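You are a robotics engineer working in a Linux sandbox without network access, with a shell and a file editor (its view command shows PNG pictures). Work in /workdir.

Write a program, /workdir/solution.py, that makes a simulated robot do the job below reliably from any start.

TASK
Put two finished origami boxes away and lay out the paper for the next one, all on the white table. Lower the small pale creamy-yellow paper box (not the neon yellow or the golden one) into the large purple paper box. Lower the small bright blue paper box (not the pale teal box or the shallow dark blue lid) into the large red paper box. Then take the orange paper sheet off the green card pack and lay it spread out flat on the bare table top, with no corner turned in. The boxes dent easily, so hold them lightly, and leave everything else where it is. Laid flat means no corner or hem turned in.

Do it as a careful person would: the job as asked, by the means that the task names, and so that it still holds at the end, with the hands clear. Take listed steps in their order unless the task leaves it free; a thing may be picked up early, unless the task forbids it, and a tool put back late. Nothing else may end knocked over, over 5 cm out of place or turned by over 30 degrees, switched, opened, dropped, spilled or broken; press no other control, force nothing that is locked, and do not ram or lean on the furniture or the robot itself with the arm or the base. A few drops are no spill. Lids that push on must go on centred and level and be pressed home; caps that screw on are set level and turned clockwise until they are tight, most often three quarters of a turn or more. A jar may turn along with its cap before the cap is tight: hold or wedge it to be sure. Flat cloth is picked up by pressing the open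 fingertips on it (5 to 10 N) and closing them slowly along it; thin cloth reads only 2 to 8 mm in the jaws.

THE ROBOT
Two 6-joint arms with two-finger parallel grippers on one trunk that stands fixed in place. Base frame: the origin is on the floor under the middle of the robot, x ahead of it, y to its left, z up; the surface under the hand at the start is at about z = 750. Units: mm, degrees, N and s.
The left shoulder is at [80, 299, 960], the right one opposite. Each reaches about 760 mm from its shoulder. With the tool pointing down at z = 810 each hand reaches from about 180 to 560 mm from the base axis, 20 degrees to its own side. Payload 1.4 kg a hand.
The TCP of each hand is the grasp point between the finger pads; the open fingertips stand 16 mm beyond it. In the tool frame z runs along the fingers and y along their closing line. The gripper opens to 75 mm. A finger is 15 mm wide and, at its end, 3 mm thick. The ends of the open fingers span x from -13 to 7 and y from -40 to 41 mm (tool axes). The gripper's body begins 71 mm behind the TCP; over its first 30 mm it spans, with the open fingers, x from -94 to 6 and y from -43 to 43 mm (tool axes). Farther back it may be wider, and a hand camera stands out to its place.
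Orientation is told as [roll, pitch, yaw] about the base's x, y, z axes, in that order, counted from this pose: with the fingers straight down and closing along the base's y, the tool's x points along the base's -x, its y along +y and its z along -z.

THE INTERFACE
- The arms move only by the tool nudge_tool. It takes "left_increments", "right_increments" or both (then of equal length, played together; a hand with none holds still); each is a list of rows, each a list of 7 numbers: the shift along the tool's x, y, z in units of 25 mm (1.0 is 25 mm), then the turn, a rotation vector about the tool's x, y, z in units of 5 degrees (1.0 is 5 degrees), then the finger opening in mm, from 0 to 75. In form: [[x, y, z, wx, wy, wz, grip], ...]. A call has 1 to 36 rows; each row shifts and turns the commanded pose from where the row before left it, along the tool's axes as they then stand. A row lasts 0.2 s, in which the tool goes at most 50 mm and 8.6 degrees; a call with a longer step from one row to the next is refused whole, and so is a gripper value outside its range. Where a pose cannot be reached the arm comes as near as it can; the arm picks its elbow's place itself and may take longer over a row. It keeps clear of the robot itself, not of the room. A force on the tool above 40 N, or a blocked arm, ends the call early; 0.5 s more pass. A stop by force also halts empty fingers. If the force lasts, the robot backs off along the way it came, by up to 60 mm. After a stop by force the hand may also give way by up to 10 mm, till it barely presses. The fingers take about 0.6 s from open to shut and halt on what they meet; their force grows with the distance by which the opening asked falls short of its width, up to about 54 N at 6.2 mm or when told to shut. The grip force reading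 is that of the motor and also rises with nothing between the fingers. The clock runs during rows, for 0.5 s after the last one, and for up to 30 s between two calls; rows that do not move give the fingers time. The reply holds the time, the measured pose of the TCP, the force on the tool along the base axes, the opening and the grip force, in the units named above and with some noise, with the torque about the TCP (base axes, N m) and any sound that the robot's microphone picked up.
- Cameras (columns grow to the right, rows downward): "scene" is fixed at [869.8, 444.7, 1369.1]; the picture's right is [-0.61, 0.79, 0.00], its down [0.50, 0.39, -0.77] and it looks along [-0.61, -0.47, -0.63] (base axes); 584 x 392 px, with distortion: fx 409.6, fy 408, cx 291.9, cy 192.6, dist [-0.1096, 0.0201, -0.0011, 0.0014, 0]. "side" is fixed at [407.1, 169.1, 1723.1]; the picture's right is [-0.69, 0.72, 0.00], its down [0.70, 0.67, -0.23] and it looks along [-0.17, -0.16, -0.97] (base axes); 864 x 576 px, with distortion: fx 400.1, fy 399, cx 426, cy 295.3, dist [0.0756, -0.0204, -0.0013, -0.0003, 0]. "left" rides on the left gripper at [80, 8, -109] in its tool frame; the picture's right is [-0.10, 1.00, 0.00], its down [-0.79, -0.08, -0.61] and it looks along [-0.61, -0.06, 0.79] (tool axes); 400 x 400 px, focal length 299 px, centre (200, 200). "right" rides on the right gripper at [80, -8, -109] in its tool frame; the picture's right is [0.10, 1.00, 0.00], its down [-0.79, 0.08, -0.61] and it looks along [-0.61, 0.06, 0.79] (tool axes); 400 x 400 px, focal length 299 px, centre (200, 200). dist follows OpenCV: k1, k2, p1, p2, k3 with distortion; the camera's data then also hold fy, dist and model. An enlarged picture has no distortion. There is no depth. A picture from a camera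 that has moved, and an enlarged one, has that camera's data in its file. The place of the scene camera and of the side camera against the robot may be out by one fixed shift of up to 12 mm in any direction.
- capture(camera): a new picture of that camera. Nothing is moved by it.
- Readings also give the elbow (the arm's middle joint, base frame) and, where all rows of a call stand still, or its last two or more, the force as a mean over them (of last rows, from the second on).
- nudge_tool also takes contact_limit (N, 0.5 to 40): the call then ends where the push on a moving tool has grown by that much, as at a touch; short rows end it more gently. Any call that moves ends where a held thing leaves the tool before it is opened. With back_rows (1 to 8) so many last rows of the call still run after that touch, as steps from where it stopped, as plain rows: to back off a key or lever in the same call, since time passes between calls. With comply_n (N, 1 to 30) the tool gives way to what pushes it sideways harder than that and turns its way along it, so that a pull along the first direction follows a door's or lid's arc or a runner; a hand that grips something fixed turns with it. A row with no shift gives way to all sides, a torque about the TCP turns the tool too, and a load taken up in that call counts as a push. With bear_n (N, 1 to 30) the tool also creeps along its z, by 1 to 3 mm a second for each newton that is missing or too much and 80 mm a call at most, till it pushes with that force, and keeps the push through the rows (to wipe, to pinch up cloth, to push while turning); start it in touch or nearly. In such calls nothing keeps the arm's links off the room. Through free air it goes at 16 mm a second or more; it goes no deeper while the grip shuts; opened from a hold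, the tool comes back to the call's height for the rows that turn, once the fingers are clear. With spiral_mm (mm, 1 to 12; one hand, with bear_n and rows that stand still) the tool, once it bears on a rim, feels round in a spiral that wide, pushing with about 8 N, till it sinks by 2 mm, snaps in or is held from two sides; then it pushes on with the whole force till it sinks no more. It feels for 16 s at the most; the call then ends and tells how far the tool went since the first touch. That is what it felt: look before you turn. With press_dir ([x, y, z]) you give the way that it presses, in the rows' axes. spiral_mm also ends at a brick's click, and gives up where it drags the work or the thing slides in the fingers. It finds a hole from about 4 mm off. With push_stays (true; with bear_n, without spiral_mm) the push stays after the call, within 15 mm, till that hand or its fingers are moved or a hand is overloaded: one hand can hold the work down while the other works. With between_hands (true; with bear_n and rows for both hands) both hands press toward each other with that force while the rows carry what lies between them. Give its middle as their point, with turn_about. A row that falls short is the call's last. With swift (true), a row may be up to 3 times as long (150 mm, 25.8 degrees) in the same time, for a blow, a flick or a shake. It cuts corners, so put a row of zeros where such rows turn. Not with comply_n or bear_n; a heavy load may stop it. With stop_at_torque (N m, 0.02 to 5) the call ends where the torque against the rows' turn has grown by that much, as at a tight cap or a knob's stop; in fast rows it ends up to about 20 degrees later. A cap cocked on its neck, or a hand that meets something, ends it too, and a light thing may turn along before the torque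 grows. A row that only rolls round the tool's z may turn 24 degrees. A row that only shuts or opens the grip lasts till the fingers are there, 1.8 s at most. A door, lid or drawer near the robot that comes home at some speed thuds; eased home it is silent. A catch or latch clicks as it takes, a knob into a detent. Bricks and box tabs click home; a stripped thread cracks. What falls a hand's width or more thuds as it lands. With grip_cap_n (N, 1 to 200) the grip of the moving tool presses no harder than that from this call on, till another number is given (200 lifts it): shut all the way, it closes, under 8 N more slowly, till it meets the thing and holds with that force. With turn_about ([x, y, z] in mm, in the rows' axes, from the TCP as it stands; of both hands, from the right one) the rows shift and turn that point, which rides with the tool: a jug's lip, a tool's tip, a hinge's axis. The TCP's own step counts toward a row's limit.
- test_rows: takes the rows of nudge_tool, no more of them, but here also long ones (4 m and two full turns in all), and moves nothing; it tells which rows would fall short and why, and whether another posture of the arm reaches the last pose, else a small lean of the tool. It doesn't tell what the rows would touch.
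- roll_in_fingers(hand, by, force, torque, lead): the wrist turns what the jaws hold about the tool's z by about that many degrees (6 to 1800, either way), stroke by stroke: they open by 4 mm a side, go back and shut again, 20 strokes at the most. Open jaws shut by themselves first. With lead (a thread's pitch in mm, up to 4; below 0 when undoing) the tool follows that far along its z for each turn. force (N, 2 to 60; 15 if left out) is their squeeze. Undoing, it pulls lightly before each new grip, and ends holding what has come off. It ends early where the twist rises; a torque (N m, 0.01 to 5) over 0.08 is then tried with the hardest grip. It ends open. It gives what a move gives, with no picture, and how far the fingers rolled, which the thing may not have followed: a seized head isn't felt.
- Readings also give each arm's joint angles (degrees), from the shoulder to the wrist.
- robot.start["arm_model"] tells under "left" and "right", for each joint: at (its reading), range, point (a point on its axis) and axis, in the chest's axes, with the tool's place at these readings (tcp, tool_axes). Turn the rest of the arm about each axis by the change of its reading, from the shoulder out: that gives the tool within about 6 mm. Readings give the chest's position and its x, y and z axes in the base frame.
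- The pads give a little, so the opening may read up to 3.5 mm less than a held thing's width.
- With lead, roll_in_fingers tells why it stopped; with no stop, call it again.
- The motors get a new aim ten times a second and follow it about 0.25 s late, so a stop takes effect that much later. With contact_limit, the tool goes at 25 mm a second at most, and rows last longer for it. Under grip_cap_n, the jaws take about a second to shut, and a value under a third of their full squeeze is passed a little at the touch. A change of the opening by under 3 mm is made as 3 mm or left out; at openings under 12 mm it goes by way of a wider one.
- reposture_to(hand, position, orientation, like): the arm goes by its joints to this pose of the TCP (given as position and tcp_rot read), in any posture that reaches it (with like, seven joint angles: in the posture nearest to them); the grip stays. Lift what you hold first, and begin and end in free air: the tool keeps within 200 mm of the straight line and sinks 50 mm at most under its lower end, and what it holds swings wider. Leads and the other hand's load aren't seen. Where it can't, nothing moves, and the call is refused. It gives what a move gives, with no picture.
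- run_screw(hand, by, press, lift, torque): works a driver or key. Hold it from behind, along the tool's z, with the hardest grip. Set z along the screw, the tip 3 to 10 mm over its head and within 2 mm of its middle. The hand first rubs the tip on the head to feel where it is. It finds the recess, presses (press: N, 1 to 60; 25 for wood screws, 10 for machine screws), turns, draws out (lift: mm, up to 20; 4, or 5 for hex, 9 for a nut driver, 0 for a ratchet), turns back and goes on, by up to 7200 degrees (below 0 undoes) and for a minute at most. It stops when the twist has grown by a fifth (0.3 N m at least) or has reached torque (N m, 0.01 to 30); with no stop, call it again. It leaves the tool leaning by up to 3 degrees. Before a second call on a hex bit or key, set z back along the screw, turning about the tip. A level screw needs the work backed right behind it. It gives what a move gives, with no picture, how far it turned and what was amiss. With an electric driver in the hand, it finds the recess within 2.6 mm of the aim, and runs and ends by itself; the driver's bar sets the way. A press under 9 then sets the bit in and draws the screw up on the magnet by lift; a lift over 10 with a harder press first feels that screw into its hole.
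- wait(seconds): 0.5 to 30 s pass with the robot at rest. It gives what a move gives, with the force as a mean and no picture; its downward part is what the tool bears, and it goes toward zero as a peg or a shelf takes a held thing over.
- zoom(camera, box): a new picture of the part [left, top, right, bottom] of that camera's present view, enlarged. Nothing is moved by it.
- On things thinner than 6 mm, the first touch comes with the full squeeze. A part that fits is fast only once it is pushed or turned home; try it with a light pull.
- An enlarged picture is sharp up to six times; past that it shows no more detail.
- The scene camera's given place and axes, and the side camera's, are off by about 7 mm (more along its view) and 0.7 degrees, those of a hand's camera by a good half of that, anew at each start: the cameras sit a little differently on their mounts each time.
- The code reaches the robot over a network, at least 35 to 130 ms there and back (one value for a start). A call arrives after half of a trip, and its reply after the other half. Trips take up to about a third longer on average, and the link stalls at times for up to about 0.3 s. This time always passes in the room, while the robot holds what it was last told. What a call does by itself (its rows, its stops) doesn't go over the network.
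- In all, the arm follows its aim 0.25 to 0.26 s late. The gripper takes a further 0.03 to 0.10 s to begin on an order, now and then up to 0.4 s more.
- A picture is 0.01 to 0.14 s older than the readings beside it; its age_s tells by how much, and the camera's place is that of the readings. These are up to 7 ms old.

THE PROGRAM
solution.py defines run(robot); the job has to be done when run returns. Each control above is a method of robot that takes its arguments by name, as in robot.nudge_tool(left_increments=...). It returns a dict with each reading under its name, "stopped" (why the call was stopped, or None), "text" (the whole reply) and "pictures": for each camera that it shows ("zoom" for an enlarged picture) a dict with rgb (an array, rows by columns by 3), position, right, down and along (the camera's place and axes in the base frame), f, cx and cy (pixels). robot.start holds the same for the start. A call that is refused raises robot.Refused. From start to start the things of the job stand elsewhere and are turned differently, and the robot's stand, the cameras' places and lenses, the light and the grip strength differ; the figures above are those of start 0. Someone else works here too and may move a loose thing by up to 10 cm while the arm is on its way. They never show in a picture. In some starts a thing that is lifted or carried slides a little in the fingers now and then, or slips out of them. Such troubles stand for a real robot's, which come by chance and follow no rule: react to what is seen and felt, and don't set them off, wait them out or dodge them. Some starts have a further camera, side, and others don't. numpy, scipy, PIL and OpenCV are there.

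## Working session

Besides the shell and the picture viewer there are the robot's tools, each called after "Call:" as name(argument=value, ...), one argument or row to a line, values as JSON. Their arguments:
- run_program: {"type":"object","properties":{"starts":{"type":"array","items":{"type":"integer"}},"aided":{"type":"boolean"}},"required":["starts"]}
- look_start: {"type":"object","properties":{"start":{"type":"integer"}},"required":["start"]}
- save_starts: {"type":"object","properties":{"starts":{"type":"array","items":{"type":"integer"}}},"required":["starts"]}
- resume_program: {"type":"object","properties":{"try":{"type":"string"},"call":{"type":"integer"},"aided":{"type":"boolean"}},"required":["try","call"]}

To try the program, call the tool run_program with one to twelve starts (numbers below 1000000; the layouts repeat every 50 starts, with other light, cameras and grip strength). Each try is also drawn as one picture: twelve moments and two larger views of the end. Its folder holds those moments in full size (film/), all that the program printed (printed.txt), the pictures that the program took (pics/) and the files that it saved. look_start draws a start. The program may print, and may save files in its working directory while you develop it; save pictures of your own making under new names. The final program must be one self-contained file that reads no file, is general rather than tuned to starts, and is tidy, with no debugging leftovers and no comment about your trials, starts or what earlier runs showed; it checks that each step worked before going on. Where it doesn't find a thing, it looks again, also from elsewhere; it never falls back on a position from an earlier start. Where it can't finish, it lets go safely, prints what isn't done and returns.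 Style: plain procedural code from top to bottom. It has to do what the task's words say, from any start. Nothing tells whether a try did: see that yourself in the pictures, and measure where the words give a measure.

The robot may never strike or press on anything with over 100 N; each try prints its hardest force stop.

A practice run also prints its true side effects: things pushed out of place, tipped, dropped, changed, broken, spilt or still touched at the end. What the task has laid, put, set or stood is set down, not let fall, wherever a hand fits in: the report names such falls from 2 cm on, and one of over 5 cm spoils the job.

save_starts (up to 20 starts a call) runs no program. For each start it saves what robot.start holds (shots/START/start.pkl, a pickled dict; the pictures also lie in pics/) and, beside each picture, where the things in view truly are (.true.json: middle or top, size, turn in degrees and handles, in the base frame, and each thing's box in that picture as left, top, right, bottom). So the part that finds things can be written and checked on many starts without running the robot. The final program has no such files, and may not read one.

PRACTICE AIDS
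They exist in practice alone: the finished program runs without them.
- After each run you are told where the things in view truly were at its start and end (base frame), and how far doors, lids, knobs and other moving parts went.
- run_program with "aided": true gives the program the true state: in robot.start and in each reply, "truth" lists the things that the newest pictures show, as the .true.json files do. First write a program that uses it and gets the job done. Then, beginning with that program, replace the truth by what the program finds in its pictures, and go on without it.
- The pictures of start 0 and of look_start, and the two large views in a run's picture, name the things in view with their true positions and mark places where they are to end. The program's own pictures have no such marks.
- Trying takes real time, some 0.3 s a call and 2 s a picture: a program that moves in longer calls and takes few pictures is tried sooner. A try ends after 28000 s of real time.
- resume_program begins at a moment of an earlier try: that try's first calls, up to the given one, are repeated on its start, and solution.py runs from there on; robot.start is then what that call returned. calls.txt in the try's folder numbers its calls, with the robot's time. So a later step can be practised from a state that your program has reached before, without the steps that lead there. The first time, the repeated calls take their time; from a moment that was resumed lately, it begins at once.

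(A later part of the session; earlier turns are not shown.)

```bash
cd /workdir; ls; ls dev src; cat src/f_box.py
```

```text
dev
pics
runs
shots
solution.py
src
start0
dev:
b.sh
beam.py
beam2.py
c.png
c1.png
camerr.py
cand0.pkl
cand1.pkl
candb0.pkl
candb1.pkl
cat.py
col.py
dbg.py
desc.py
e1.py
e10.py
e11.py
e12.py
e13.py
e14.py
e2.py
e3.py
e4.py
e5.py
e6.py
e7.py
e8.py
e9.py
ed.py
elb.py
ev.py
final_v1.py
g.sh
hs.py
kin.py
last.sh
lib0.py
load.py
m.py
m2.py
m_scene.png
m_side.png
maps.pkl
mk.sh
mont.py
o6027.py
ortho.py
ov0.pkl
ov1.pkl
p1.py
pin.py
rec.pkl
s.sh
solution_048.py
src_v1
t1.py
t10.py
t11.py
t12.py
t13.py
t14.py
t15.py
t16.py
t17.py
t18.py
t2.py
t3.py
t4.py
t5.py
t6.py
t7.py
t8.py
t9.py
tab.py
v.py
vis0.py
vlog.py
x_box.py
x_probe.py
y1.py
y10.py
y2.py
y3.py
y4.py
y5.py
y6.py
y7.py
y8.py
y9.py
yel.pkl

src:
a_head.py
b_arm.py
c_vis.py
d_find.py
e_plan.py
f_box.py
g_sheet.py
z_run.py
# ---------------------------------------------------------------- handling the boxes

def held_box(bot, hand, hold):
    tip, axes = tool(bot, hand)
    return {"name": hold["name"], "at": tip + axes @ hold["at"], "axes": axes @ hold["axes"]}


def check_hold(bot, hand, hold, picture, behind=()):
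    """How the box now sits in the fingers, or None if it is not in them."""
    name, box, (tip, axes) = hold["name"], held_box(bot, hand, hold), tool(bot, hand)
    signs = evidence(picture, name, behind)
    fit = refine(picture, signs, name, box["at"], box["axes"], (4, 2, 4, 2, 4, 2))
    if fit["match"] < 0.92:
        slides = ((0, 0, 0), (0, 0, -8), (9, 0, 0), (-9, 0, 0))
        for pitch, slide in itertools.product((0, -20, 20), slides):
            swing = box["axes"] @ turn("y", pitch) @ box["axes"].T
            at = tip + swing @ (box["at"] - tip) + box["axes"] @ slide
            other = refine(picture, signs, name, at, swing @ box["axes"], (8, 2, 8, 3, 12, 3))
            if other["match"] > fit["match"] + 0.015:
                fit = other
    along, across, up = np.abs(fit["axes"].T @ (tip - fit["at"]))
    _, width, height = SIZE[name]
    pinched = along < width / 2 + 6 and abs(across - width / 2) < 7 and up < height + 3
    if pinched and fit["match"] > 0.8 and fit["seen"] > 0.15:
        return hold_of(fit, tip, axes)
    return hold if rate(picture, signs, name, box["at"], box["axes"])["seen"] > 0.7 else None


def pinch(bot, hand):
    """Close on a wall by ever smaller openings, until it is held with a few newtons.

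    Walls differ in thickness and the fingers do not stop exactly. The grip cap is the last
    resort, as it is passed on so thin a thing.
    """
    for opening in PINCHES:
        set_fingers(bot, hand, opening)
        if 1.8 < bot["reading"][hand + "_grip_force"] < 12:
            return
        set_fingers(bot, hand, LET_GO)
    set_fingers(bot, hand, 0, grip_cap_n=2)


def withdraw(bot, hand):
    """Let go and draw the fingers straight up."""
    set_fingers(bot, hand, LET_GO)
    rise(bot, hand, tool(bot, hand)[0][2] + 50, step=8)
    set_fingers(bot, hand, STRADDLE)


def approach(bot, box, grasp):
    """Bring the open fingers astride the wall in steps, looking after each.

    Returns the box as last seen (None if lost) and whether the fingers got there.
    """
    hand, name = grasp["hand"], box["name"]
    tip, axes = pinch_pose(box, grasp)
    planned = pose_cost(bot, hand, tip, axes, box)
    if not go_to(bot, hand, tip - axes[:, 2] * 60 + UP * 45, axes, STRADDLE):
        return None, False
    for back, lift in ((25, 25), (8, 17), (0, 0), (0, 0)):
        seen = follow(look(bot, hand), box, behind=others(name))
        if seen is None:
            return None, False
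        moved, box = apart(seen["at"], box["at"]), seen
        bot["things"][name] = box
        tip, axes = pinch_pose(box, grasp)
        if back > 20:
            unfit = moved > 45 or pose_cost(bot, hand, tip, axes, box) > planned + 0.3
        else:
            unfit = moved > 12 or np.isinf(pose_cost(bot, hand, tip, axes, box, 0))
        twist = np.linalg.norm(spin_between(tool(bot, hand)[1], axes))
        if unfit or twist > 25 or crowded(bot, box, grasp):
            return box, False
        aim = tip - axes[:, 2] * back + UP * lift
        miss = facing(box["axes"], grasp["heading"]).T @ (tool(bot, hand)[0] - aim)
        if (np.abs(miss) > (6, 2.5, 3)).any() and not move(bot, hand, aim, axes, 2.5, step=10):
            return None, False
    return box, True


def lift(bot, box, grasp):
    """Pinch the wall between the fingers and lift the box; how it is held, or None."""
    hand = grasp["hand"]
    hold = hold_of(box, *tool(bot, hand))
    hold["at"][1] = -grasp["side"] * (SIZE[box["name"]][1] / 2 - 0.5)
    pinch(bot, hand)
    del bot["things"][box["name"]]
    rise(bot, hand, tool(bot, hand)[0][2] + max(CARRY_HEIGHT - box["at"][2], 25), step=10)
    return check_hold(bot, hand, hold, look(bot, hand))


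def plumb(seat, box):
    """Where a seat lies for the arm that holds a box over it.

    The table is level, so the tilt that the hand sees in the seat is the play of its own wrist.
    """
    swing = spin(np.degrees(np.cross(seat["axes"][:, 2], UP)))
    return dict(seat, at=box["at"] + swing @ (seat["at"] - box["at"]))


def line_up(bot, hand, hold, seat, higher):
    """Carry the held box to just above its seat, steering by the hand's camera.

    The seat is a large box, or a bare spot named after the held box; from higher up, less of
    it is hidden at the first look. Returns how the box is held (None if it has slipped out)
    and the seat as last seen (None if not reached).
    """
    boxed = seat["name"] != hold["name"]
    _, tip, axes = seat_pose(bot, hand, hold, seat, quarters(seat), reserve=0)
    if tip is None:
        return hold, None
    hover = tip + UP * (CARRY_HEIGHT - TABLE + higher) - axes[:, 2] * [50, 50, 0]
    going = travel(bot, hand, hover, axes, hover[2] - 6)
    for step, height in enumerate([50] + 5 * [43] + [None]):
        picture = look(bot, hand)
        hold = check_hold(bot, hand, hold, picture)
        if hold is None or not going:
            return hold, None
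        if boxed:
            seen = follow(picture, seat, others(seat["name"]), least=0.35 if step else 0.45)
            seen = seen and plumb(seen, held_box(bot, hand, hold))
            bot["things"][seat["name"]] = seen or seat
            if seen is None or apart(seen["at"], seat["at"]) > (15 if step else 45):
                return hold, None
            seat = bot["sighted"][hand][seat["name"]] = seen
        _, tip, axes = seat_pose(bot, hand, hold, seat, [heading_of(axes)], reserve=0)
        if tip is None:
            return hold, None
        here, turned = tool(bot, hand)
        true = apart(here, tip) < 3 and np.linalg.norm(spin_between(turned, axes)) < 4
        if height is None or (step > 1 and true):
            return hold, seat
        going = move(bot, hand, tip + UP * height, axes, 2.0, step=8)


def set_down(bot, hand, hold, seat):
    """Lower the box from just above its seat; False if it strays, slides or meets the rim.

    It passes the rim in short steps, each making up for what joint friction did to the last.
    If it may have slipped out by then, the fingers end higher, so as not to press on it.
    """
    heading = heading_of(tool(bot, hand)[1])
    _, tip, axes = seat_pose(bot, hand, hold, seat, [heading], reserve=0)
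    going = all(glide(bot, hand, tip + UP * height, axes, 8) for height in (37, 31, 25, 19))
    if not going or apart(tool(bot, hand)[0], tip) > 6:
        return False
    hold = check_hold(bot, hand, hold, look(bot, hand), behind=LARGE)
    if hold:
        cost, *pose = seat_pose(bot, hand, hold, seat, [heading], reserve=0)
        tip, axes = pose if np.isfinite(cost) else (tip, axes)
    move(bot, hand, tip + UP * (0 if hold else 12), axes, 2.0, step=8, contact_limit=8)
    return hold is None or tool(bot, hand)[0][2] < tip[2] + 10


def deliver(bot, hand, hold, goal, origin, seat, pictures):
    """Stand the held box on its goal, or else on a bare spot or where it was, and let go."""
    for attempt, higher in enumerate((0, 35, 70, 35, 0, 0, 0)):
        hold, reached = line_up(bot, hand, hold, goal, higher)
        if hold is None:
            print(f"The {origin['name']} box is no longer in the fingers.")
            break
        if reached and set_down(bot, hand, hold, reached):
            break
        if goal["name"] == seat["name"] and attempt < 3:
            goal = bot["things"][seat["name"]]
            if attempt == 1:
                views = [look(bot, camera) for camera in bot["lens"]]
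                goal = best_of(views, seat["name"]) or goal
        elif attempt < 5:
            grasp = {"hand": hand, "hold": hold, "cost": 0}
            goal = plan_halfway(bot, [grasp], hold["name"], seat, pictures)[2] or origin
        else:
            goal = origin
    withdraw(bot, hand)


def contents(picture, name, seat):
    """What a picture tells of a small box in a large one; None if it does not show that.

    Returns the share of the mouth that has its colour, and how far the picture speaks
    for its standing flat in there (below 0: against). Its outer walls take on the large
    box's tint, and a tilt hardly shows from above.
    """
    seat = follow(picture, seat, behind=others(seat["name"]))
    if seat is None or seat["seen"] < 0.25:
        return None
    rim = corners(seat["name"], seat["at"], seat["axes"])[1::2]
    mouth = polygon(picture["hue"].shape, project(picture, rim))
    signs = evidence(picture, name)
    signs[(grow(~mouth, 2) | ~coloured(picture, seat["name"])) & (signs < 0)] = 0
    starts = [seat["at"] + seat["axes"] @ (x, y, 1) for x in (-5, 5) for y in (-5, 5)]
    fits = [refine(picture, signs, name, at, seat["axes"], (4, 4, 1, 1, 1, 10)) for at in starts]
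    match = max(min(fit["match"], 5 * fit["seen"]) for fit in fits)
    sight = picture["position"] - seat["at"]
    slant = np.linalg.norm(sight[:2]) / np.linalg.norm(sight)
    return (signs[mouth] > 0).mean(), max(match - 0.93, -0.1) * slant


def look_inside(bot, name, seat):
    """Whether a small box is in the large one, and stands flat; from more places if in doubt."""
    share, verdict = 0, 0
    for pictures in close_views(bot, seat["at"] + UP * 20, 110):
        reports = [report for picture in pictures if (report := contents(picture, name, seat))]
        share = max([share] + [report[0] for report in reports])
        verdict += sum(report[1] for report in reports)
        if reports and (share < 0.05 or verdict > 0.02):
            break
    return share > 0.15, verdict > 0


def tap_down(bot, seat):
    """Touch the middle of the large box, so that a box that leans in it slides flat."""
    poses = [(max(pose_cost(bot, hand, seat["at"] + UP * height, pointing(heading, lean), seat)
                  for height in (12, 110)) + (lean / 30) ** 2, hand, heading, lean)
             for hand, heading, lean in itertools.product(HANDS, quarters(seat), LEANS)]
    cost, hand, heading, lean = min(poses)
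    axes = pointing(heading, lean)
    hover = seat["at"] + UP * 75 - axes[:, 2] * 25
    if np.isfinite(cost) and go_to(bot, hand, hover, axes, PRESSING):
        seat = follow(look(bot, hand), seat, behind=others(seat["name"]))
        if seat:
            touch_down(bot, hand, seat["at"] + UP * 50, axes)
        rise(bot, hand, TRAVEL_HEIGHT, step=8)


def stow(bot, name, large):
    """Put a small box into a large one; True once it is seen standing in it."""
    seat, taps = None, 0
    for attempt in range(12):
        pictures = overview(bot)
        box = bot["things"].get(name)
        seat = find_again(bot, seat, pictures) if seat else find(bot, large, pictures)
        if seat is None:
            print(f"The {large} box is nowhere to be seen.")
            return False
        if attempt or merit(box) < 0.6 or gap_to(seat, box["at"]) < 45:
            inside, flat = look_inside(bot, name, seat)
            if inside and (flat or taps == 2):
                return flat
            if inside:
                tap_down(bot, seat)
                taps += 1
                continue
        box = find(bot, name, pictures)
        if box is None:
            print(f"The {name} box is nowhere to be seen.")
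            return False
        bot["things"].update({name: box, large: seat})
        for _ in range(4):
            grasp, goal = plan_move(bot, box, seat, pictures)
            if grasp is None:
                print(f"No arm can bring the {name} box to the {large} one.")
                return False
            box, astride = approach(bot, box, grasp)
            if astride or box is None:
                break
        if astride:
            hold = lift(bot, box, grasp)
            if hold:
                deliver(bot, grasp["hand"], hold, goal, box, seat, pictures)
            else:
                print(f"The {name} box did not come up with the fingers.")
                withdraw(bot, grasp["hand"])
    return False
```

```bash
cd /workdir; cat src/a_head.py src/b_arm.py; cat dev/g.sh dev/s.sh dev/mk.sh; cat dev/x_box.py
```

```text
"""Put two origami boxes into larger ones and lay a paper sheet on the bare table.

A small box is carried by a light pinch on one wall, since a grip across it would
dent it. The sheet is slid off its pack under the fingertips, since a pinch would
crease it. Things are found by colour and placed by fitting their outlines.

Lengths are in mm and angles in degrees, in the base frame. The pose of a thing is
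"at" (the middle of its underside) and "axes"; that of a hand is the point between
its fingertips and the tool's axes. A heading is a turn about the vertical, and a
lean swings the fingers forward about their closing line.
"""
import itertools

import cv2
import numpy as np
from scipy import ndimage
from scipy.spatial.transform import Rotation

HANDS = ("left", "right")
UP = np.array([0.0, 0.0, 1.0])
TABLE = 750.0

# The things: length, width, height; hue, its tolerance, least and most saturation.
SIZE = {"pale yellow": (53.5, 53.5, 26), "blue": (54.2, 54.2, 26),
        "purple": (74, 74, 36), "red": (74, 74, 36),
        "sheet": (150, 150, 0), "pack": (212, 150, 13)}
COLOUR = {"pale yellow": (56, 11, 0.30, 0.86), "blue": (197, 13, 0.45, 1.0),
          "purple": (264, 18, 0.25, 0.85), "red": (1, 12, 0.40, 1.0),
          "sheet": (27, 9, 0.45, 0.92), "pack": (97, 14, 0.20, 1.0)}
SMALL, LARGE = ("pale yellow", "blue"), ("purple", "red")
BOXES = SMALL + LARGE
CORNERS = np.array(list(itertools.product((-0.5, 0.5), (-0.5, 0.5), (0, 1))))

# The robot: its hand in tool axes from the fingertips, and the beam under its arms.
DOWN = np.diag([-1.0, 1.0, -1.0])
TIP = np.array([-3.0, 0.0, 16.0])
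CAMERA = np.array([83.0, 0.0, -125.0])
CAMERA_RADIUS = 18
HULL = np.array([*itertools.product((-91, -40, 13), (-49, 0, 49), (-75, -115)),
                 *itertools.product((-10, 10), (-22, 22), (0, -40))], float)
BEAM = np.array([[-80.0, -430.0, 800.0], [160.0, 430.0, 860.0]])
ARM_FOOT_RADIUS = 42
ROWS = 36

# Where the left hand looks for what the fixed cameras miss: x, y and heading.
LOOKOUTS = ((400, 60, -25), (480, 300, 0), (380, 540, 35), (300, 100, -80), (300, 520, 100))

# Finger openings, and how the boxes are handled.
OPEN, STRADDLE, PRESSING, LET_GO = 75, 26, 16, 6.5
PINCHES = [2.3, 2.0, 1.8, 1.8] + 24 * [1.5]
PINCH_DEPTH = 15
CARRY_HEIGHT = TABLE + 66
TRAVEL_HEIGHT = TABLE + 110
LEANS = (0, 6, 12, 18, 24, 28, 32, 36, 40, 44)

# The push of pressing fingertips in N, and the places on the sheet where they may press.
PUSH = 2
PRESS_CELLS = list(itertools.product((-6, -5, -3, 0, 3, 5, 6), repeat=2))

# Headings and leans of the pressing hand; leaning back, it reaches closer to the beam.
PRESS_POSES = [(heading, 0) for heading in range(-135, 180, 45)] + [(-30, -25), (0, -25), (30, -25)]

# The side of a cell in maps of the table, and of a step in planning the sheet's way.
CELL, STRIDE = 4.5, 9


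# ---------------------------------------------------------------- geometry

def turn(axis, angle):
    return Rotation.from_euler(axis, angle, degrees=True).as_matrix()


def spin(vector):
    return Rotation.from_rotvec(vector, degrees=True).as_matrix()


def spin_between(first, second):
    """The rotation vector, in the first axes, that turns them into the second."""
    return Rotation.from_matrix(first.T @ second).as_rotvec(degrees=True)


def wrap(angle):
    return (angle + 180) % 360 - 180


def bearing(vector):
    return np.degrees(np.arctan2(vector[1], vector[0]))


def heading_of(axes):
    return bearing(axes[:, 1]) - 90


def apart(first, second):
    """The level distance between two points."""
    return np.hypot(first[0] - second[0], first[1] - second[1])


def pointing(heading, lean=0):
    return turn("z", heading) @ turn("y", -lean) @ DOWN


def facing(axes, heading):
    """The axes of a square thing, relabelled by quarter turns to face the heading."""
    return axes @ turn("z", 90 * round(wrap(heading - heading_of(axes)) / 90))


def corners(name, at, axes):
    return at + (CORNERS * SIZE[name]) @ axes.T


def gap_to(thing, points):
    """The level distance of points from the outline of a thing; below 0 inside it."""
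    local = (points - thing["at"])[..., :2] @ turn("z", heading_of(thing["axes"]))[:2, :2]
    excess = np.abs(local) - np.array(SIZE[thing["name"]][:2]) / 2
    return np.linalg.norm(np.maximum(excess, 0), axis=-1) + np.minimum(excess.max(-1), 0)


def lattice(at, heading, cell, count):
    """A level square grid of points, with so many cells to each side of its middle."""
    steps = np.arange(-count, count + 1) * cell
    return at + np.stack(np.broadcast_arrays(steps[:, None], steps, 0), -1) @ turn("z", heading).T


def ramp(value, soft, hard):
    """A cost that is 0 up to the soft limit, 1 at the hard one and infinite past it."""
    share = np.maximum((value - soft) / (hard - soft), 0)
    return np.where(share > 1, np.inf, share ** 2)


# ---------------------------------------------------------------- arms

def read_arm(start, hand):
    """The link lengths and offsets of an arm, from the robot's own model of it."""
    model = start["arm_model"][hand]
    point = np.array(model["point"]) + start["chest position"]
    axis, angle = np.array(model["axis"]), model["at"]
    tool_axes = np.array(model["tool_axes"]).T
    tip = np.array(model["tcp"]) + start["chest position"] + tool_axes @ TIP
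    wrist = point[5] + axis[5] * ((point[6] - point[5]) @ axis[5])
    forearm = point[4] - point[3]
    slope = np.degrees(np.arctan2(forearm @ np.cross(axis[1], UP), forearm[2]))
    return {"foot": np.array([*point[0][:2], point[1][2]]),
            "shoulder": apart(point[0], point[1]),
            "upper": np.linalg.norm(point[3] - point[1]),
            "fore": np.linalg.norm(forearm),
            "last": np.linalg.norm(wrist - point[4]),
            "kink": slope - angle[1] - angle[3],
            "wrist": tool_axes.T @ (wrist - tip)}


def room_to_body(arm, tips, axes):
    """The least gap between the hand and the robot's beam or the arm's own foot."""
    points = tips[:, None] + np.vstack([HULL, CAMERA]) @ axes.T
    to_beam = np.linalg.norm(points - np.clip(points, *BEAM), axis=2)
    to_foot = np.linalg.norm((points - arm["foot"])[..., :2], axis=2) - ARM_FOOT_RADIUS
    gaps = np.minimum(to_beam, to_foot)
    gaps[:, -1] -= CAMERA_RADIUS
    return gaps.min(1)


def posture(arm, tips, axes):
    """The joint angles for fingertip poses: the arm's bearing, elbow, wrist nod and roll."""
    wrist = np.atleast_2d(tips) + axes @ arm["wrist"] - arm["foot"]
    radius = np.hypot(wrist[:, 0], wrist[:, 1])
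    outward = wrist * [1, 1, 0] / radius[:, None]
    pitch = np.arctan2(outward @ axes[:, 2], axes[2, 2]) % (2 * np.pi)
    ahead = radius - arm["shoulder"] - arm["last"] * np.sin(pitch)
    above = wrist[:, 2] - arm["last"] * np.cos(pitch)
    upper, fore = arm["upper"], arm["fore"]
    cosine = (ahead ** 2 + above ** 2 - upper ** 2 - fore ** 2) / (2 * upper * fore)
    elbow = np.arccos(np.clip(cosine, -1, 1))
    dip = np.arctan2(upper * np.sin(elbow), fore + upper * np.cos(elbow))
    nod = pitch - np.arctan2(ahead, above) - dip + np.radians(arm["kink"])
    hinge = np.outer(np.sin(pitch), UP) - np.cos(pitch)[:, None] * outward
    roll = np.arctan2(np.cross(hinge, axes[:, 2]) @ axes[:, 0], -hinge @ axes[:, 0])
    return np.degrees([np.arctan2(outward[:, 1], outward[:, 0]), elbow, nod, roll])


def strain(arm, tips, axes, reserve=6):
    """How near fingertip poses come to the arm's limits; infinite beyond them.

    A nearly straight arm misreads forces, and one swung far inward meets the trunk.
    """
    angles = posture(arm, tips, axes)
    outward, (elbow, nod, roll) = angles[0] * np.sign(arm["foot"][1]), np.abs(angles[1:])
    return (ramp(elbow, 52, 13 + 1.5 * reserve) + 6 * ramp(elbow, 30, 13) + ramp(elbow, 136, 148)
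            + ramp(nod, 70, 87 - reserve / 2) + ramp(roll, 85, 116 - reserve)
            + ramp(outward, 107, 134) + ramp(outward, -64, -76)
            + 2 * ramp(room_to_body(arm, np.atleast_2d(tips), axes), 35, 6 + reserve))


def tool(bot, hand):
    """The fingertip point and the tool's axes as they are read."""
    reading = bot["reading"]
    axes = turn("xyz", reading[hand + "_tcp_rot"]) @ DOWN
    return np.array(reading[hand + "_position"]) + axes @ TIP, axes


def way(arm, start, goal, shares):
    """Poses along a straight line, turning the way round that the wrist can follow."""
    headings, rests = [], []
    for tip, axes in (start, goal):
        outward = posture(arm, tip, axes)[0, 0]
        headings.append(outward + wrap(heading_of(axes) - outward))
        rests.append(turn("z", -headings[-1]) @ axes)
    rest = spin_between(*rests)
    return [(start[0] + share * (goal[0] - start[0]),
             turn("z", np.interp(share, (0, 1), headings)) @ rests[0] @ spin(share * rest))
            for share in shares]


def paced_way(arm, start, goal, step):
    """A pose for each row, eased in and out, and slower where the elbow has far to go.

    The soft arm swings far off its line when a joint starts or stops abruptly.
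    """
    shares = np.linspace(0, 1, 25)
    poses = way(arm, start, goal, shares)
    efforts = [max(np.linalg.norm(second[0] - first[0]) / step,
                   np.linalg.norm(spin_between(first[1], second[1])) / 7,
                   np.abs(posture(arm, *second) - posture(arm, *first))[:2].max() * 6 / step, 1e-6)
               for first, second in zip(poses, poses[1:])]
    total = np.cumsum([0] + efforts)
    count = int(1.6 * total[-1]) + 2
    calls = -(-count // ROWS)
    times = np.linspace(0, calls, 1 + (count if calls == 1 else calls * ROWS))
    eased = (times // 1 + np.sin(times % 1 * np.pi / 2) ** 2) / calls
    return way(arm, start, goal, np.interp(eased * total[-1], total, shares))


def play(bot, hand, rows, **options):
    """Run rows on one hand; False if the robot cut them short."""
    for first in range(0, len(rows), ROWS):
        increments = {hand + "_increments": rows[first:first + ROWS]}
        try:
            bot["reading"] = bot["robot"].nudge_tool(**increments, **options)
            trouble = bot["reading"]["stopped"]
        except bot["robot"].Refused as refusal:
            trouble = f"refused ({refusal})"
        if trouble:
            print(f"The {hand} hand: {trouble}")
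            return False
    return True


def glide(bot, hand, tip, axes, step=35, **options):
    """Command the difference between the pose that is read and the one wanted."""
    poses = paced_way(bot["arm"][hand], tool(bot, hand), (tip, axes), step)
    rows = []
    for (tip0, axes0), (tip1, axes1) in zip(poses, poses[1:]):
        shift = axes0.T @ (tip1 - axes1 @ TIP - tip0 + axes0 @ TIP)
        rows.append([*(shift / 25).tolist(), *(spin_between(axes0, axes1) / 5).tolist(),
                     bot["grip"][hand]])
    return play(bot, hand, rows, **options)


def move(bot, hand, tip, axes, within=6.0, step=35, **options):
    """Glide to a pose, and again while joint friction leaves the hand short of it.

    False if it is stopped or stays far off; a pose of the latter kind is not planned again.
    """
    for _ in range(4):
        if not glide(bot, hand, tip, axes, step, **options):
            return False
        miss = np.linalg.norm(tool(bot, hand)[0] - tip)
        if miss < within:
            break
    if miss > 18:
        bot["barred"][hand].append((tip, axes))
    return miss <= 18


def rise(bot, hand, height, step=20):
    """Lift the hand, drawing it in where the arm would be stretched too far."""
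    arm = bot["arm"][hand]
    for _ in range(3):
        tip, axes = tool(bot, hand)
        if tip[2] > height - 6:
            return True
        inward = (arm["foot"] - tip) * [1, 1, 0] / apart(arm["foot"], tip)
        for share in np.linspace(0, 0.6, 7):
            goal = tip + (height - tip[2]) * (UP + share * inward)
            if posture(arm, goal, axes)[1, 0] > 40:
                break
        if move(bot, hand, goal, axes, step=step):
            return True
        step /= 2
    return False


def travel(bot, hand, tip, axes, height=TRAVEL_HEIGHT):
    """Go up to a safe height, across, and down to the pose."""
    arm, (here, turned) = bot["arm"][hand], tool(bot, hand)
    for level in (height, height + 40, height + 80):
        first, last = (np.array([p[0], p[1], max(p[2], level)]) for p in (here, tip))
        poses = way(arm, (first, turned), (last, axes), np.linspace(0, 1, 25))
        if min(room_to_body(arm, p[None], a)[0] for p, a in poses) > 8:
            break
    return (rise(bot, hand, level)
            and (last[2] == tip[2] or glide(bot, hand, last, axes))
            and move(bot, hand, tip, axes))


def set_fingers(bot, hand, opening, **options):
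    bot["grip"][hand] = float(opening)
    play(bot, hand, [[0.0] * 6 + [float(opening)]], **options)


def park(bot, hand, outward=0):
    """Bring the hand high up beside its shoulder, out of the way."""
    side = 1 if hand == "left" else -1
    tip = np.array([260.0 + outward, side * 440.0, TABLE + 290])
    if np.linalg.norm(tool(bot, hand)[0] - tip) > 20:
        travel(bot, hand, tip, pointing(side * 20, 12))


def go_to(bot, hand, tip, axes, opening):
    """Travel to a pose with an empty hand, once the other one is parked.

    Where the robot's body bars the straight way, the hand goes round by its own parking place.
    """
    park(bot, HANDS[hand == "left"])
    rise(bot, hand, min(tip[2], TRAVEL_HEIGHT))
    bot["grip"][hand] = float(opening)
    near = apart(tool(bot, hand)[0], tip) < 60
    if travel(bot, hand, tip, axes, min(tip[2], TRAVEL_HEIGHT) if near else TRAVEL_HEIGHT):
        return True
    park(bot, hand)
    return travel(bot, hand, tip, axes)


def light_push(axes):
    """The options with which a hand keeps bearing lightly straight down."""
    return {"bear_n": PUSH, "press_dir": (-axes[2]).tolist()}


def touch_down(bot, hand, point, axes):
    """Let the fingertips sink from above a point until they bear on something."""
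    if not (go_to(bot, hand, point + UP * 45, axes, PRESSING)
            and move(bot, hand, point + UP * 17, axes, 3, step=10)):
        return False
    for _ in range(5):
        height = tool(bot, hand)[0][2]
        if not play(bot, hand, [[0.0] * 6 + [float(PRESSING)]] * 10, **light_push(axes)):
            return False
        if tool(bot, hand)[0][2] > height - 1.5:
            return True
    return False


#!/bin/sh
# usage: g.sh run from to [pattern] : dbg lines between call numbers
awk -v a=$2 -v b=$3 '{split(substr($1,2),p,"|"); if (p[1]+0>=a && p[1]+0<=b) print}' /workdir/runs/$1/dbg.txt | grep -E "${4:-.}" | sed -e 's/array//g' -e 's/  */ /g' -e 's/\[\([0-9]*\)|\([0-9]*\)\.[0-9]\]/\1|/' -e 's/\[ /[/g' -e 's/ \]/]/g' -e 's/pale yellow/py/' | cut -c1-${5:-200}
#!/bin/sh
# usage: s.sh prefix  -> short summary of each run
for d in /workdir/runs/$1*; do echo "## $(basename $d)"; cat $d/printed.txt | cut -c1-150 | head -8; grep -E "===|PLAN|STROKE|MAP|LOWER|STOWED|LIFT|APPROACH|HEARD|STOPPED" $d/dbg.txt | sed -e 's/array//g' -e 's/  */ /g' -e 's/\[\([0-9]*\)|\([0-9]*\)\.[0-9]\]/\1|\2/' | cut -c1-110 | head -${2:-40} | tr '\n' ';'; echo; done
#!/bin/sh
# usage: mk.sh [final | extra.py]
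cd /workdir
if [ "$1" = final ]; then cat src/[a-z]_*.py > solution.py; else cat src/[a-z]_*.py dev/dbg.py $1 > solution.py; fi
python3 -m py_compile solution.py && rm -rf __pycache__

# boxes only, with a log of the descent
def lay_sheet(bot): return True
def d_glide(o, bot, hand, tip, axes, step=35, **k):
    if step <= 8 and not k.get('bear_n'):
        here = tool(bot, hand)[0]; out = (here - bot['arm'][hand]['foot']) * [1, 1, 0]; out /= np.linalg.norm(out); e = here - tip
        dlog('     glide z %.0f rad %.1f tan %.1f dz %.1f Fz %.1f' % (tip[2], e @ out, e @ np.cross(UP, out), e[2], bot['reading'][hand + '_force'][2]), '' if o else 'STOP')
dwrap('glide', d_glide)
_check = check_hold
def check_hold(bot, hand, hold, picture, behind=()):
    o = _check(bot, hand, hold, picture, behind)
    large = LARGE[SMALL.index(hold['name'])]
    a, b = (DBG['truth'].get(TRUE_NAMES[n]) for n in (hold['name'], large))
    seat = bot['things'].get(large)
    if o and a and b and seat and apart(a['centre'], b['centre']) < 40:
        box = held_box(bot, hand, o)
        seen = follow(picture, seat, others(large), least=0.2)
        est = None if seen is None else (box['at'] - seen['at'], box['at'] - plumb(seen, box)['at'], np.degrees(seen['axes'][:2, 2]), np.array([seen['match'], seen['seen']]) * 100)
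        dlog('OFFSET', 'LOW' if behind else 'top', 'true', np.subtract(a['centre'], b['centre']) + [0, 0, 5], 'tilt', b['tilt'], 'kept', box['at'] - seat['at'], 'naive/plumb', est)
    return o
dwrap('set_down', lambda o, *a: dlog('SETDOWN', o))
```

```bash
cd /workdir; ls runs | tail -12; sh dev/g.sh 061_start6027 0 999 "LOWER|follow|STOPPED|SETDOWN|LIFT|PLAN" 170 | head -60
```

```text
059_start6027
060_start5008
060_start5019
060_start5035
060_start5046
060_start6027
061_start5002
061_start5009
061_start5011
061_start5019
061_start5042
061_start6027
4| PLAN py left h 26 side 1 lean 24 cost 0.26 ('purple', ([319.3, 274.4, 745.1]))
6| follow #2 py [616.9 222.3 779.1] yaw 29 up [-0.7 1.7] m 0.98 s 0.99 TRUE [602.0, 231.0] yaw 25 tilt 0 z [775.0, 801.0]
8| follow #3 py [610.4 225.2 779.6] yaw 31 up [-0.4 1.9] m 0.96 s 0.98 TRUE [602.0, 231.0] yaw 25 tilt 0 z [775.0, 801.0]
13| follow #4 py [608.5 229.7 781.3] yaw 28 up [-0.4 4.] m 0.98 s 0.94 TRUE [602.0, 231.0] yaw 25 tilt 0 z [775.0, 801.0]
15| follow #5 py [606.9 231.8 782.2] yaw 27 up [-0.4 4.7] m 0.97 s 0.88 TRUE [602.0, 231.0] yaw 25 tilt 0 z [775.0, 801.0]
29| LIFT ok
32| follow #7 purple [324.4 254.7 753.6] yaw 21 up [0.1 -0.4] m 0.96 s 0.40 TRUE [317.0, 256.0] yaw 19 tilt 0 z [750.0, 786.0]
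32| follow #7 purple [324.4 254.7 753.6] yaw 21 up [0.1 -0.4] m 0.96 s 0.40 TRUE [317.0, 256.0] yaw 19 tilt 0 z [750.0, 786.0]
35| follow #8 purple [321.2 249.1 752.3] yaw 21 up [-0.4 0.8] m 0.98 s 0.68 TRUE [317.0, 256.0] yaw 19 tilt 0 z [750.0, 786.0]
35| follow #8 purple [321.2 249.1 752.3] yaw 21 up [-0.4 0.8] m 0.98 s 0.68 TRUE [317.0, 256.0] yaw 19 tilt 0 z [750.0, 786.0]
38| follow #9 purple [320.9 251.1 752.9] yaw 22 up [-1.5 1.8] m 0.98 s 0.68 TRUE [317.0, 256.0] yaw 19 tilt 0 z [750.0, 786.0]
38| follow #9 purple [320.9 251.1 752.9] yaw 22 up [-1.5 1.8] m 0.98 s 0.68 TRUE [317.0, 256.0] yaw 19 tilt 0 z [750.0, 786.0]
41| follow #10 purple [321.5 251.8 754.5] yaw 22 up [-2. 2.4] m 0.98 s 0.66 TRUE [317.0, 256.0] yaw 19 tilt 0 z [750.0, 786.0]
41| follow #10 purple [321.5 251.8 754.5] yaw 22 up [-2. 2.4] m 0.98 s 0.66 TRUE [317.0, 256.0] yaw 19 tilt 0 z [750.0, 786.0]
41| LOWER True held
46| follow #11 purple [321. 254.5 754.6] yaw 23 up [-2.9 3.] m 0.94 s 0.47 TRUE [317.0, 256.0] yaw 19 tilt 0 z [750.0, 786.0]
47| SETDOWN True
57| follow #15 purple [311.5 282.4 757.8] yaw 20 up [1.4 -1.4] m 0.96 s 0.68 TRUE [318.0, 257.0] yaw 19 tilt 0 z [750.0, 786.0]
57| follow #15 purple [320.6 274.4 746.1] yaw 19 up [-0.5 0.2] m 0.97 s 0.50 TRUE [318.0, 257.0] yaw 19 tilt 0 z [750.0, 786.0]
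59| PLAN blue left h -66 side -1 lean 12 cost 0.07 ('red', ([358.3, 124.4, 741.8]))
62| follow #18 blue [572.5 223.5 748.6] yaw 29 up [-1. 1.1] m 0.94 s 0.99 TRUE [565.0, 233.0] yaw 26 tilt 0 z [750.0, 775.0]
64| follow #19 blue [568.4 225.7 747.5] yaw 30 up [-1.2 1.8] m 0.95 s 0.99 TRUE [565.0, 233.0] yaw 26 tilt 0 z [750.0, 775.0]
69| follow #20 blue [567.3 227.8 747.6] yaw 30 up [-1. 2.5] m 0.95 s 0.95 TRUE [565.0, 233.0] yaw 26 tilt 0 z [750.0, 775.0]
72| follow #21 blue [566.2 231.7 747.7] yaw 30 up [-0.6 3.] m 0.95 s 0.90 TRUE [565.0, 233.0] yaw 26 tilt 0 z [750.0, 775.0]
80| LIFT ok
82| follow #23 None
82| follow #23 None
82| LOWER False held
85| follow #24 red [352.5 90.9 753.5] yaw -28 up [-0.6 2.] m 0.94 s 0.22 TRUE [355.0, 107.0] yaw -31 tilt 0 z [750.0, 786.0]
85| follow #24 None
85| LOWER False held
91| follow #27 red [354.1 88. 753.3] yaw -27 up [-1.3 3.2] m 0.96 s 0.47 TRUE [355.0, 107.0] yaw -31 tilt 0 z [750.0, 786.0]
91| follow #27 red [354. 88.2 753.6] yaw -27 up [-1.2 3.1] m 0.96 s 0.47 TRUE [355.0, 107.0] yaw -31 tilt 0 z [750.0, 786.0]
94| follow #28 red [348.4 91.2 751.5] yaw -28 up [-0.8 4.4] m 0.97 s 0.51 TRUE [355.0, 107.0] yaw -31 tilt 0 z [750.0, 786.0]
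94| follow #28 red [348.4 91.2 751.5] yaw -28 up [-0.8 4.4] m 0.97 s 0.51 TRUE [355.0, 107.0] yaw -31 tilt 0 z [750.0, 786.0]
96| follow #29 red [348.6 92.6 751.5] yaw -28 up [-0.6 5.] m 0.97 s 0.47 TRUE [355.0, 107.0] yaw -31 tilt 0 z [750.0, 786.0]
96| follow #29 red [348.6 92.6 751.5] yaw -28 up [-0.6 5.] m 0.97 s 0.47 TRUE [355.0, 107.0] yaw -31 tilt 0 z [750.0, 786.0]
96| LOWER True held
101| follow #30 red [349. 94.7 751.] yaw -28 up [-0.5 5.2] m 0.96 s 0.36 TRUE [355.0, 107.0] yaw -31 tilt 0 z [750.0, 786.0]
102| SETDOWN True
112| follow #34 red [345.3 125.4 764.4] yaw -30 up [-0. -0.9] m 0.99 s 0.69 TRUE [348.0, 112.0] yaw -30 tilt 0 z [750.0, 786.0]
112| follow #34 red [348.6 128. 750.9] yaw -31 up [-0.7 -0.3] m 0.96 s 0.45 TRUE [348.0, 112.0] yaw -30 tilt 0 z [750.0, 786.0]
```

```bash
cd /workdir; cat dev/dbg.py; sh dev/g.sh 061_start5019 0 999 "LOWER|STOPPED|SETDOWN|LIFT|PLAN|glide z 7" 170 | head -70
```

```text
# ================= development only =================
import pickle, time
np.set_printoptions(precision=1, suppress=True, linewidth=220)
DBG = {"truth": {}, "log": [], "verbose": False}
TRUE_NAMES = {'pale yellow':'pale yellow paper box','blue':'blue paper box','purple':'purple large paper box','red':'red large paper box','sheet':'orange paper sheet','pack':'sealed card pack'}
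class Spy:
    def __init__(s, r): s.r = r; s.start = r.start; s.Refused = r.Refused; s.n = 0
    def __getattr__(s, k):
        f = getattr(s.r, k)
        def g(**kw):
            o = f(**kw); s.n += 1; DBG['n'] = s.n
            for t in o.get('truth', []): DBG['truth'][t['name']] = t
            DBG['fresh'] = [t['name'] for t in o.get('truth', [])]
            if o.get('heard'): dlog('HEARD', o['heard'])
            for key in o:
                if 'out of reach' in key: dlog('REACH', key, o[key])
            DBG['t'] = o.get('time_s', DBG.get('t'))
            return o
        return g
DLINES = []
def tilt_of(axes): return np.degrees(np.arccos(np.clip(axes[2, 2], -1, 1)))
def dlog(*a): DLINES.append('[%s|%s] ' % (DBG.get('n'), DBG.get('t')) + ' '.join(str(x) for x in a))
def dtrue(n):
    t = DBG['truth'].get(TRUE_NAMES[n])
    if not t: return ''
    if n == 'sheet': return 'TRUE %s top %s open %s yaw %.0f' % (t['centre'], t['top_z'], t['lies_open'], (bearing(np.subtract(t['own_corners'][1], t['own_corners'][0])) + 45) % 90 - 45)
    return 'TRUE %s yaw %d tilt %s z %s' % (t['centre'][:2], (t['yaw'] + 45) % 90 - 45, t['tilt'], t['foot_top_z'])
def dthing(t):
    if t is None: return 'None'
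    return '%s %s yaw %.0f up %s m %.2f s %.2f %s' % (t['name'], t['at'], (heading_of(t['axes']) + 45) % 90 - 45, np.degrees(t['axes'][:2, 2]), t.get('match', 0), t.get('seen', 0), dtrue(t['name']))
def dwrap(name, after):
    if name not in globals(): return
    f = globals()[name]
    def g(*a, **k):
        o = f(*a, **k); after(o, *a, **k); return o
    globals()[name] = g
def d_look(o, bot, cam, part=None):
    DBG['log'].append(dict(cam=cam, n=DBG['n'], pic={k: v for k, v in o.items() if k not in ('even', 'hue', 'saturation', 'value')}, fits=[], truth=dict(DBG['truth']), tool={h: tool(bot, h) for h in HANDS}, reading={k: v for k, v in bot['reading'].items() if k not in ('pictures', 'truth', 'arm_model')}))
    o['entry'] = DBG['log'][-1]
def d_fit(pic, t):
    if t is not None and 'entry' in pic: pic['entry']['fits'].append({k: np.copy(v) if isinstance(v, np.ndarray) else v for k, v in t.items()})
dwrap('look', d_look)
dwrap('locate', lambda o, pic, *a, **k: d_fit(pic, o if merit(o) else None))
dwrap('follow', lambda o, pic, *a, **k: (dlog('  follow #%d' % (len(DBG['log']) - 1), dthing(o)), d_fit(pic, o)))
def d_hold(o, bot, hand, hold, pic, *a, **k):
    if o is None: return dlog('  hold None', dtrue(hold['name']))
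    b = held_box(bot, hand, o); d_fit(pic, b); r = rate(pic, evidence(pic, b['name'], *a, **k), b['name'], b['at'], b['axes'])
    dlog('  hold #%d' % (len(DBG['log']) - 1), 'tip in box', b['axes'].T @ (tool(bot, hand)[0] - b['at']), 'pitch %.0f' % np.degrees(np.arcsin(o['axes'][2, 0])), 'F', bot['reading'][hand + '_grip_force'], dthing(r))
dwrap('check_hold', d_hold)
dwrap('find', lambda o, *a: dlog('find', dthing(o)))
dwrap('move', lambda o, bot, hand, tip, axes, *a, **k: dlog('    move', hand[0], tip, 'err', tool(bot, hand)[0] - tip, spin_between(axes, tool(bot, hand)[1]), '' if o else 'STOPPED ' + str(bot['reading']['stopped'])))
dwrap('set_fingers', lambda o, bot, hand, g, **k: dlog('    fingers', g, bot['reading'][hand + '_grip_width'], bot['reading'][hand + '_grip_force']))
dwrap('plan_move', lambda o, bot, box, *a: dlog('PLAN', box['name'], o[0] and '%s h %.0f side %d lean %d cost %.2f' % (o[0]['hand'], wrap(o[0]['heading']), o[0]['side'], o[0]['lean'], o[0]['cost']), o[1] and (o[1]['name'], o[1]['at'])))
dwrap('approach', lambda o, *a: dlog('APPROACH', o[0] is not None, o[1]))
dwrap('lift', lambda o, *a: dlog('LIFT', 'ok' if o else 'FAILED'))
dwrap('plan_stroke', lambda o, bot, maps, sheet: dlog('STROKE', o and (o['hand'], round(heading_of(o['axes'])), round(tilt_of(-o['axes'])), o['points'][0], o['points'][-1], len(o['points']), int(o['cost']))))
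dwrap('sight_sheet', lambda o, pic, *a: (dlog('sight #%d' % (len(DBG['log']) - 1), pic['camera'], dthing(o[0]), '|', dthing(o[1])), d_fit(pic, o[0]), d_fit(pic, o[1])))
dwrap('surroundings', lambda o, pics, sheet, pack: (dlog('MAP room', o['room'][36, 36], 'best', o['room'].max()), DBG['log'][-1].update(map=(table_map(pics, lattice(sheet['at'] * [1, 1, 0] + UP * TABLE, 0, 3, 140)), sheet, pack))))
dwrap('glide', lambda o, bot, hand, tip, axes, *a, **k: k.get('bear_n') and dlog('    drag', tip, 'at', tool(bot, hand)[0], bot['reading'][hand + '_tcp_rot'], bot['reading'][hand + '_force']))
dwrap('look_inside', lambda o, bot, n, seat: dlog('STOWED', bool(o[0]), bool(o[1]), dtrue(n)))
dwrap('tap_down', lambda o, bot, seat: dlog('=== TAP'))
dwrap('inspect', lambda o, bot, s: dlog('=== INSPECT', o, dtrue('sheet')))
dwrap('stow', lambda o, bot, n, l: dlog('=== STOW', n, o))
dwrap('lay_sheet', lambda o, bot: dlog('=== SHEET', o))
dwrap('line_up', lambda o, *a: dlog('LOWER', o[1] is not None, 'held' if o[0] else 'SLIPPED'))
dwrap('contents', lambda o, pic, n, seat: (dlog('INSIDE', o and '%.2f %.3f' % o), pic['entry'].update(inside=(n, seat))))
dwrap('calibrate_hands', lambda o, bot: dlog('mount', bot['mount']))
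_run = run
def run(robot):
    for t in robot.start.get('truth', []): DBG['truth'][t['name']] = t
    DBG['n'] = 0
    try: globals().get('dev_run', _run)(Spy(robot))
    finally:
        pickle.dump(DBG['log'], open('log.pkl', 'wb')); open('dbg.txt', 'w').write('\n'.join(DLINES) + '\n')
4| PLAN py right h -20 side -1 lean 36 cost 0.52 ('purple', ([636.9, 10.4, 761.6]))
33| LIFT ok
36| LOWER False held
36| LOWER False held
43| LOWER False held
45| LOWER False held
55| LOWER True held
57| glide z 795 rad -1.0 tan -0.2 dz -0.6 Fz 1.3 
58| glide z 789 rad 0.5 tan -0.1 dz 0.6 Fz 1.6 
59| glide z 783 rad 0.7 tan -0.2 dz 0.3 Fz 2.2 
61| glide z 764 rad 0.7 tan -0.3 dz 0.1 Fz 3.0 
61| SETDOWN True
71| PLAN py left h -63 side -1 lean 44 cost 0.85 ('purple', ([636.9, 10.4, 761.6]))
74| PLAN py left h -65 side -1 lean 44 cost 1.54 ('purple', ([636.9, 10.4, 761.6]))
76| PLAN py left h -65 side -1 lean 40 cost 1.06 ('purple', ([636.9, 10.4, 761.6]))
93| LIFT ok
101| glide z 799 rad -1.2 tan -1.0 dz -7.5 Fz 0.2 
102| glide z 799 rad -1.8 tan -1.7 dz -7.7 Fz -1.3 
103| glide z 799 rad -0.1 tan -1.3 dz -2.5 Fz -2.3 
104| glide z 799 rad 0.5 tan -0.4 dz 2.7 Fz -1.8 
106| glide z 799 rad -0.2 tan -1.6 dz 4.2 Fz -1.6 
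107| glide z 799 rad 0.2 tan -0.2 dz 3.9 Fz -0.6 
108| glide z 799 rad 1.3 tan 0.5 dz 5.5 Fz -1.3 
109| glide z 799 rad 1.5 tan 1.2 dz 4.0 Fz 1.7 
110| LOWER True held
111| glide z 792 rad 0.9 tan 1.1 dz -0.2 Fz 1.1 
112| glide z 786 rad -0.0 tan 0.6 dz 1.2 Fz 1.6 
113| glide z 780 rad 1.2 tan -0.3 dz 2.2 Fz 1.8 
114| glide z 774 rad -1.9 tan 0.6 dz -3.5 Fz 1.8 
116| glide z 754 rad -3.5 tan 0.7 dz 11.0 Fz -0.4 STOP
116| move l [610.2 8.3 753.8] err [-2.8 2.3 11.] [0.9 0.8 -0.4] STOPPED stopped in row 3 (left hand): the force on the tool changed by as much as was asked; the commanded
116| SETDOWN False
124| glide z 797 rad -0.8 tan 0.1 dz -0.7 Fz 1.2 
125| LOWER True held
126| glide z 790 rad 0.5 tan 0.2 dz 1.5 Fz 1.2 
127| glide z 784 rad 0.3 tan -0.1 dz 0.4 Fz 1.5 
128| glide z 778 rad -0.1 tan 0.0 dz -0.4 Fz 1.3 
129| glide z 772 rad -3.1 tan 0.0 dz -4.2 Fz 1.1 
131| glide z 754 rad -3.8 tan 0.2 dz 12.5 Fz 0.4 STOP
131| move l [608.1 6.1 753.6] err [-3.2 2. 12.5] [0.2 0.1 -0.] STOPPED stopped in row 2 (left hand): the force on the tool changed by as much as was asked; the commanded 
131| SETDOWN False
138| LOWER False held
146| glide z 796 rad 1.1 tan 1.5 dz 10.4 Fz -1.1 
147| glide z 796 rad 3.7 tan 0.6 dz 8.0 Fz 1.7 
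148| glide z 796 rad 0.8 tan 0.3 dz 0.8 Fz 1.4 
149| LOWER True held
150| glide z 790 rad -0.3 tan -0.2 dz -0.5 Fz 1.5 
151| glide z 784 rad -1.4 tan -1.4 dz -0.6 Fz 0.7 
152| glide z 778 rad 0.9 tan -0.5 dz -0.1 Fz 0.9 
153| glide z 772 rad -0.3 tan 0.4 dz 0.1 Fz 1.9 
155| glide z 752 rad -1.0 tan -0.4 dz 1.8 Fz -0.3 STOP
155| move l [604.5 7.4 752.4] err [-1.1 0.1 1.8] [0.2 0.1 -0.2] STOPPED stopped in row 5 (left hand): the force on the tool changed by as much as was asked; the commanded
155| SETDOWN True
166| PLAN blue right h 71 side 1 lean 12 cost 0.13 ('red', ([465. , -34.9, 749.5]))
190| LIFT ok
199| LOWER True held
201| glide z 794 rad 0.1 tan 0.2 dz 1.3 Fz 1.1 
202| glide z 788 rad 0.0 tan 0.3 dz 0.2 Fz 2.2 
203| glide z 782 rad -0.3 tan 0.3 dz 0.6 Fz 1.4 
205| glide z 763 rad -0.0 tan -0.5 dz -1.0 Fz 1.9 
205| SETDOWN True
```

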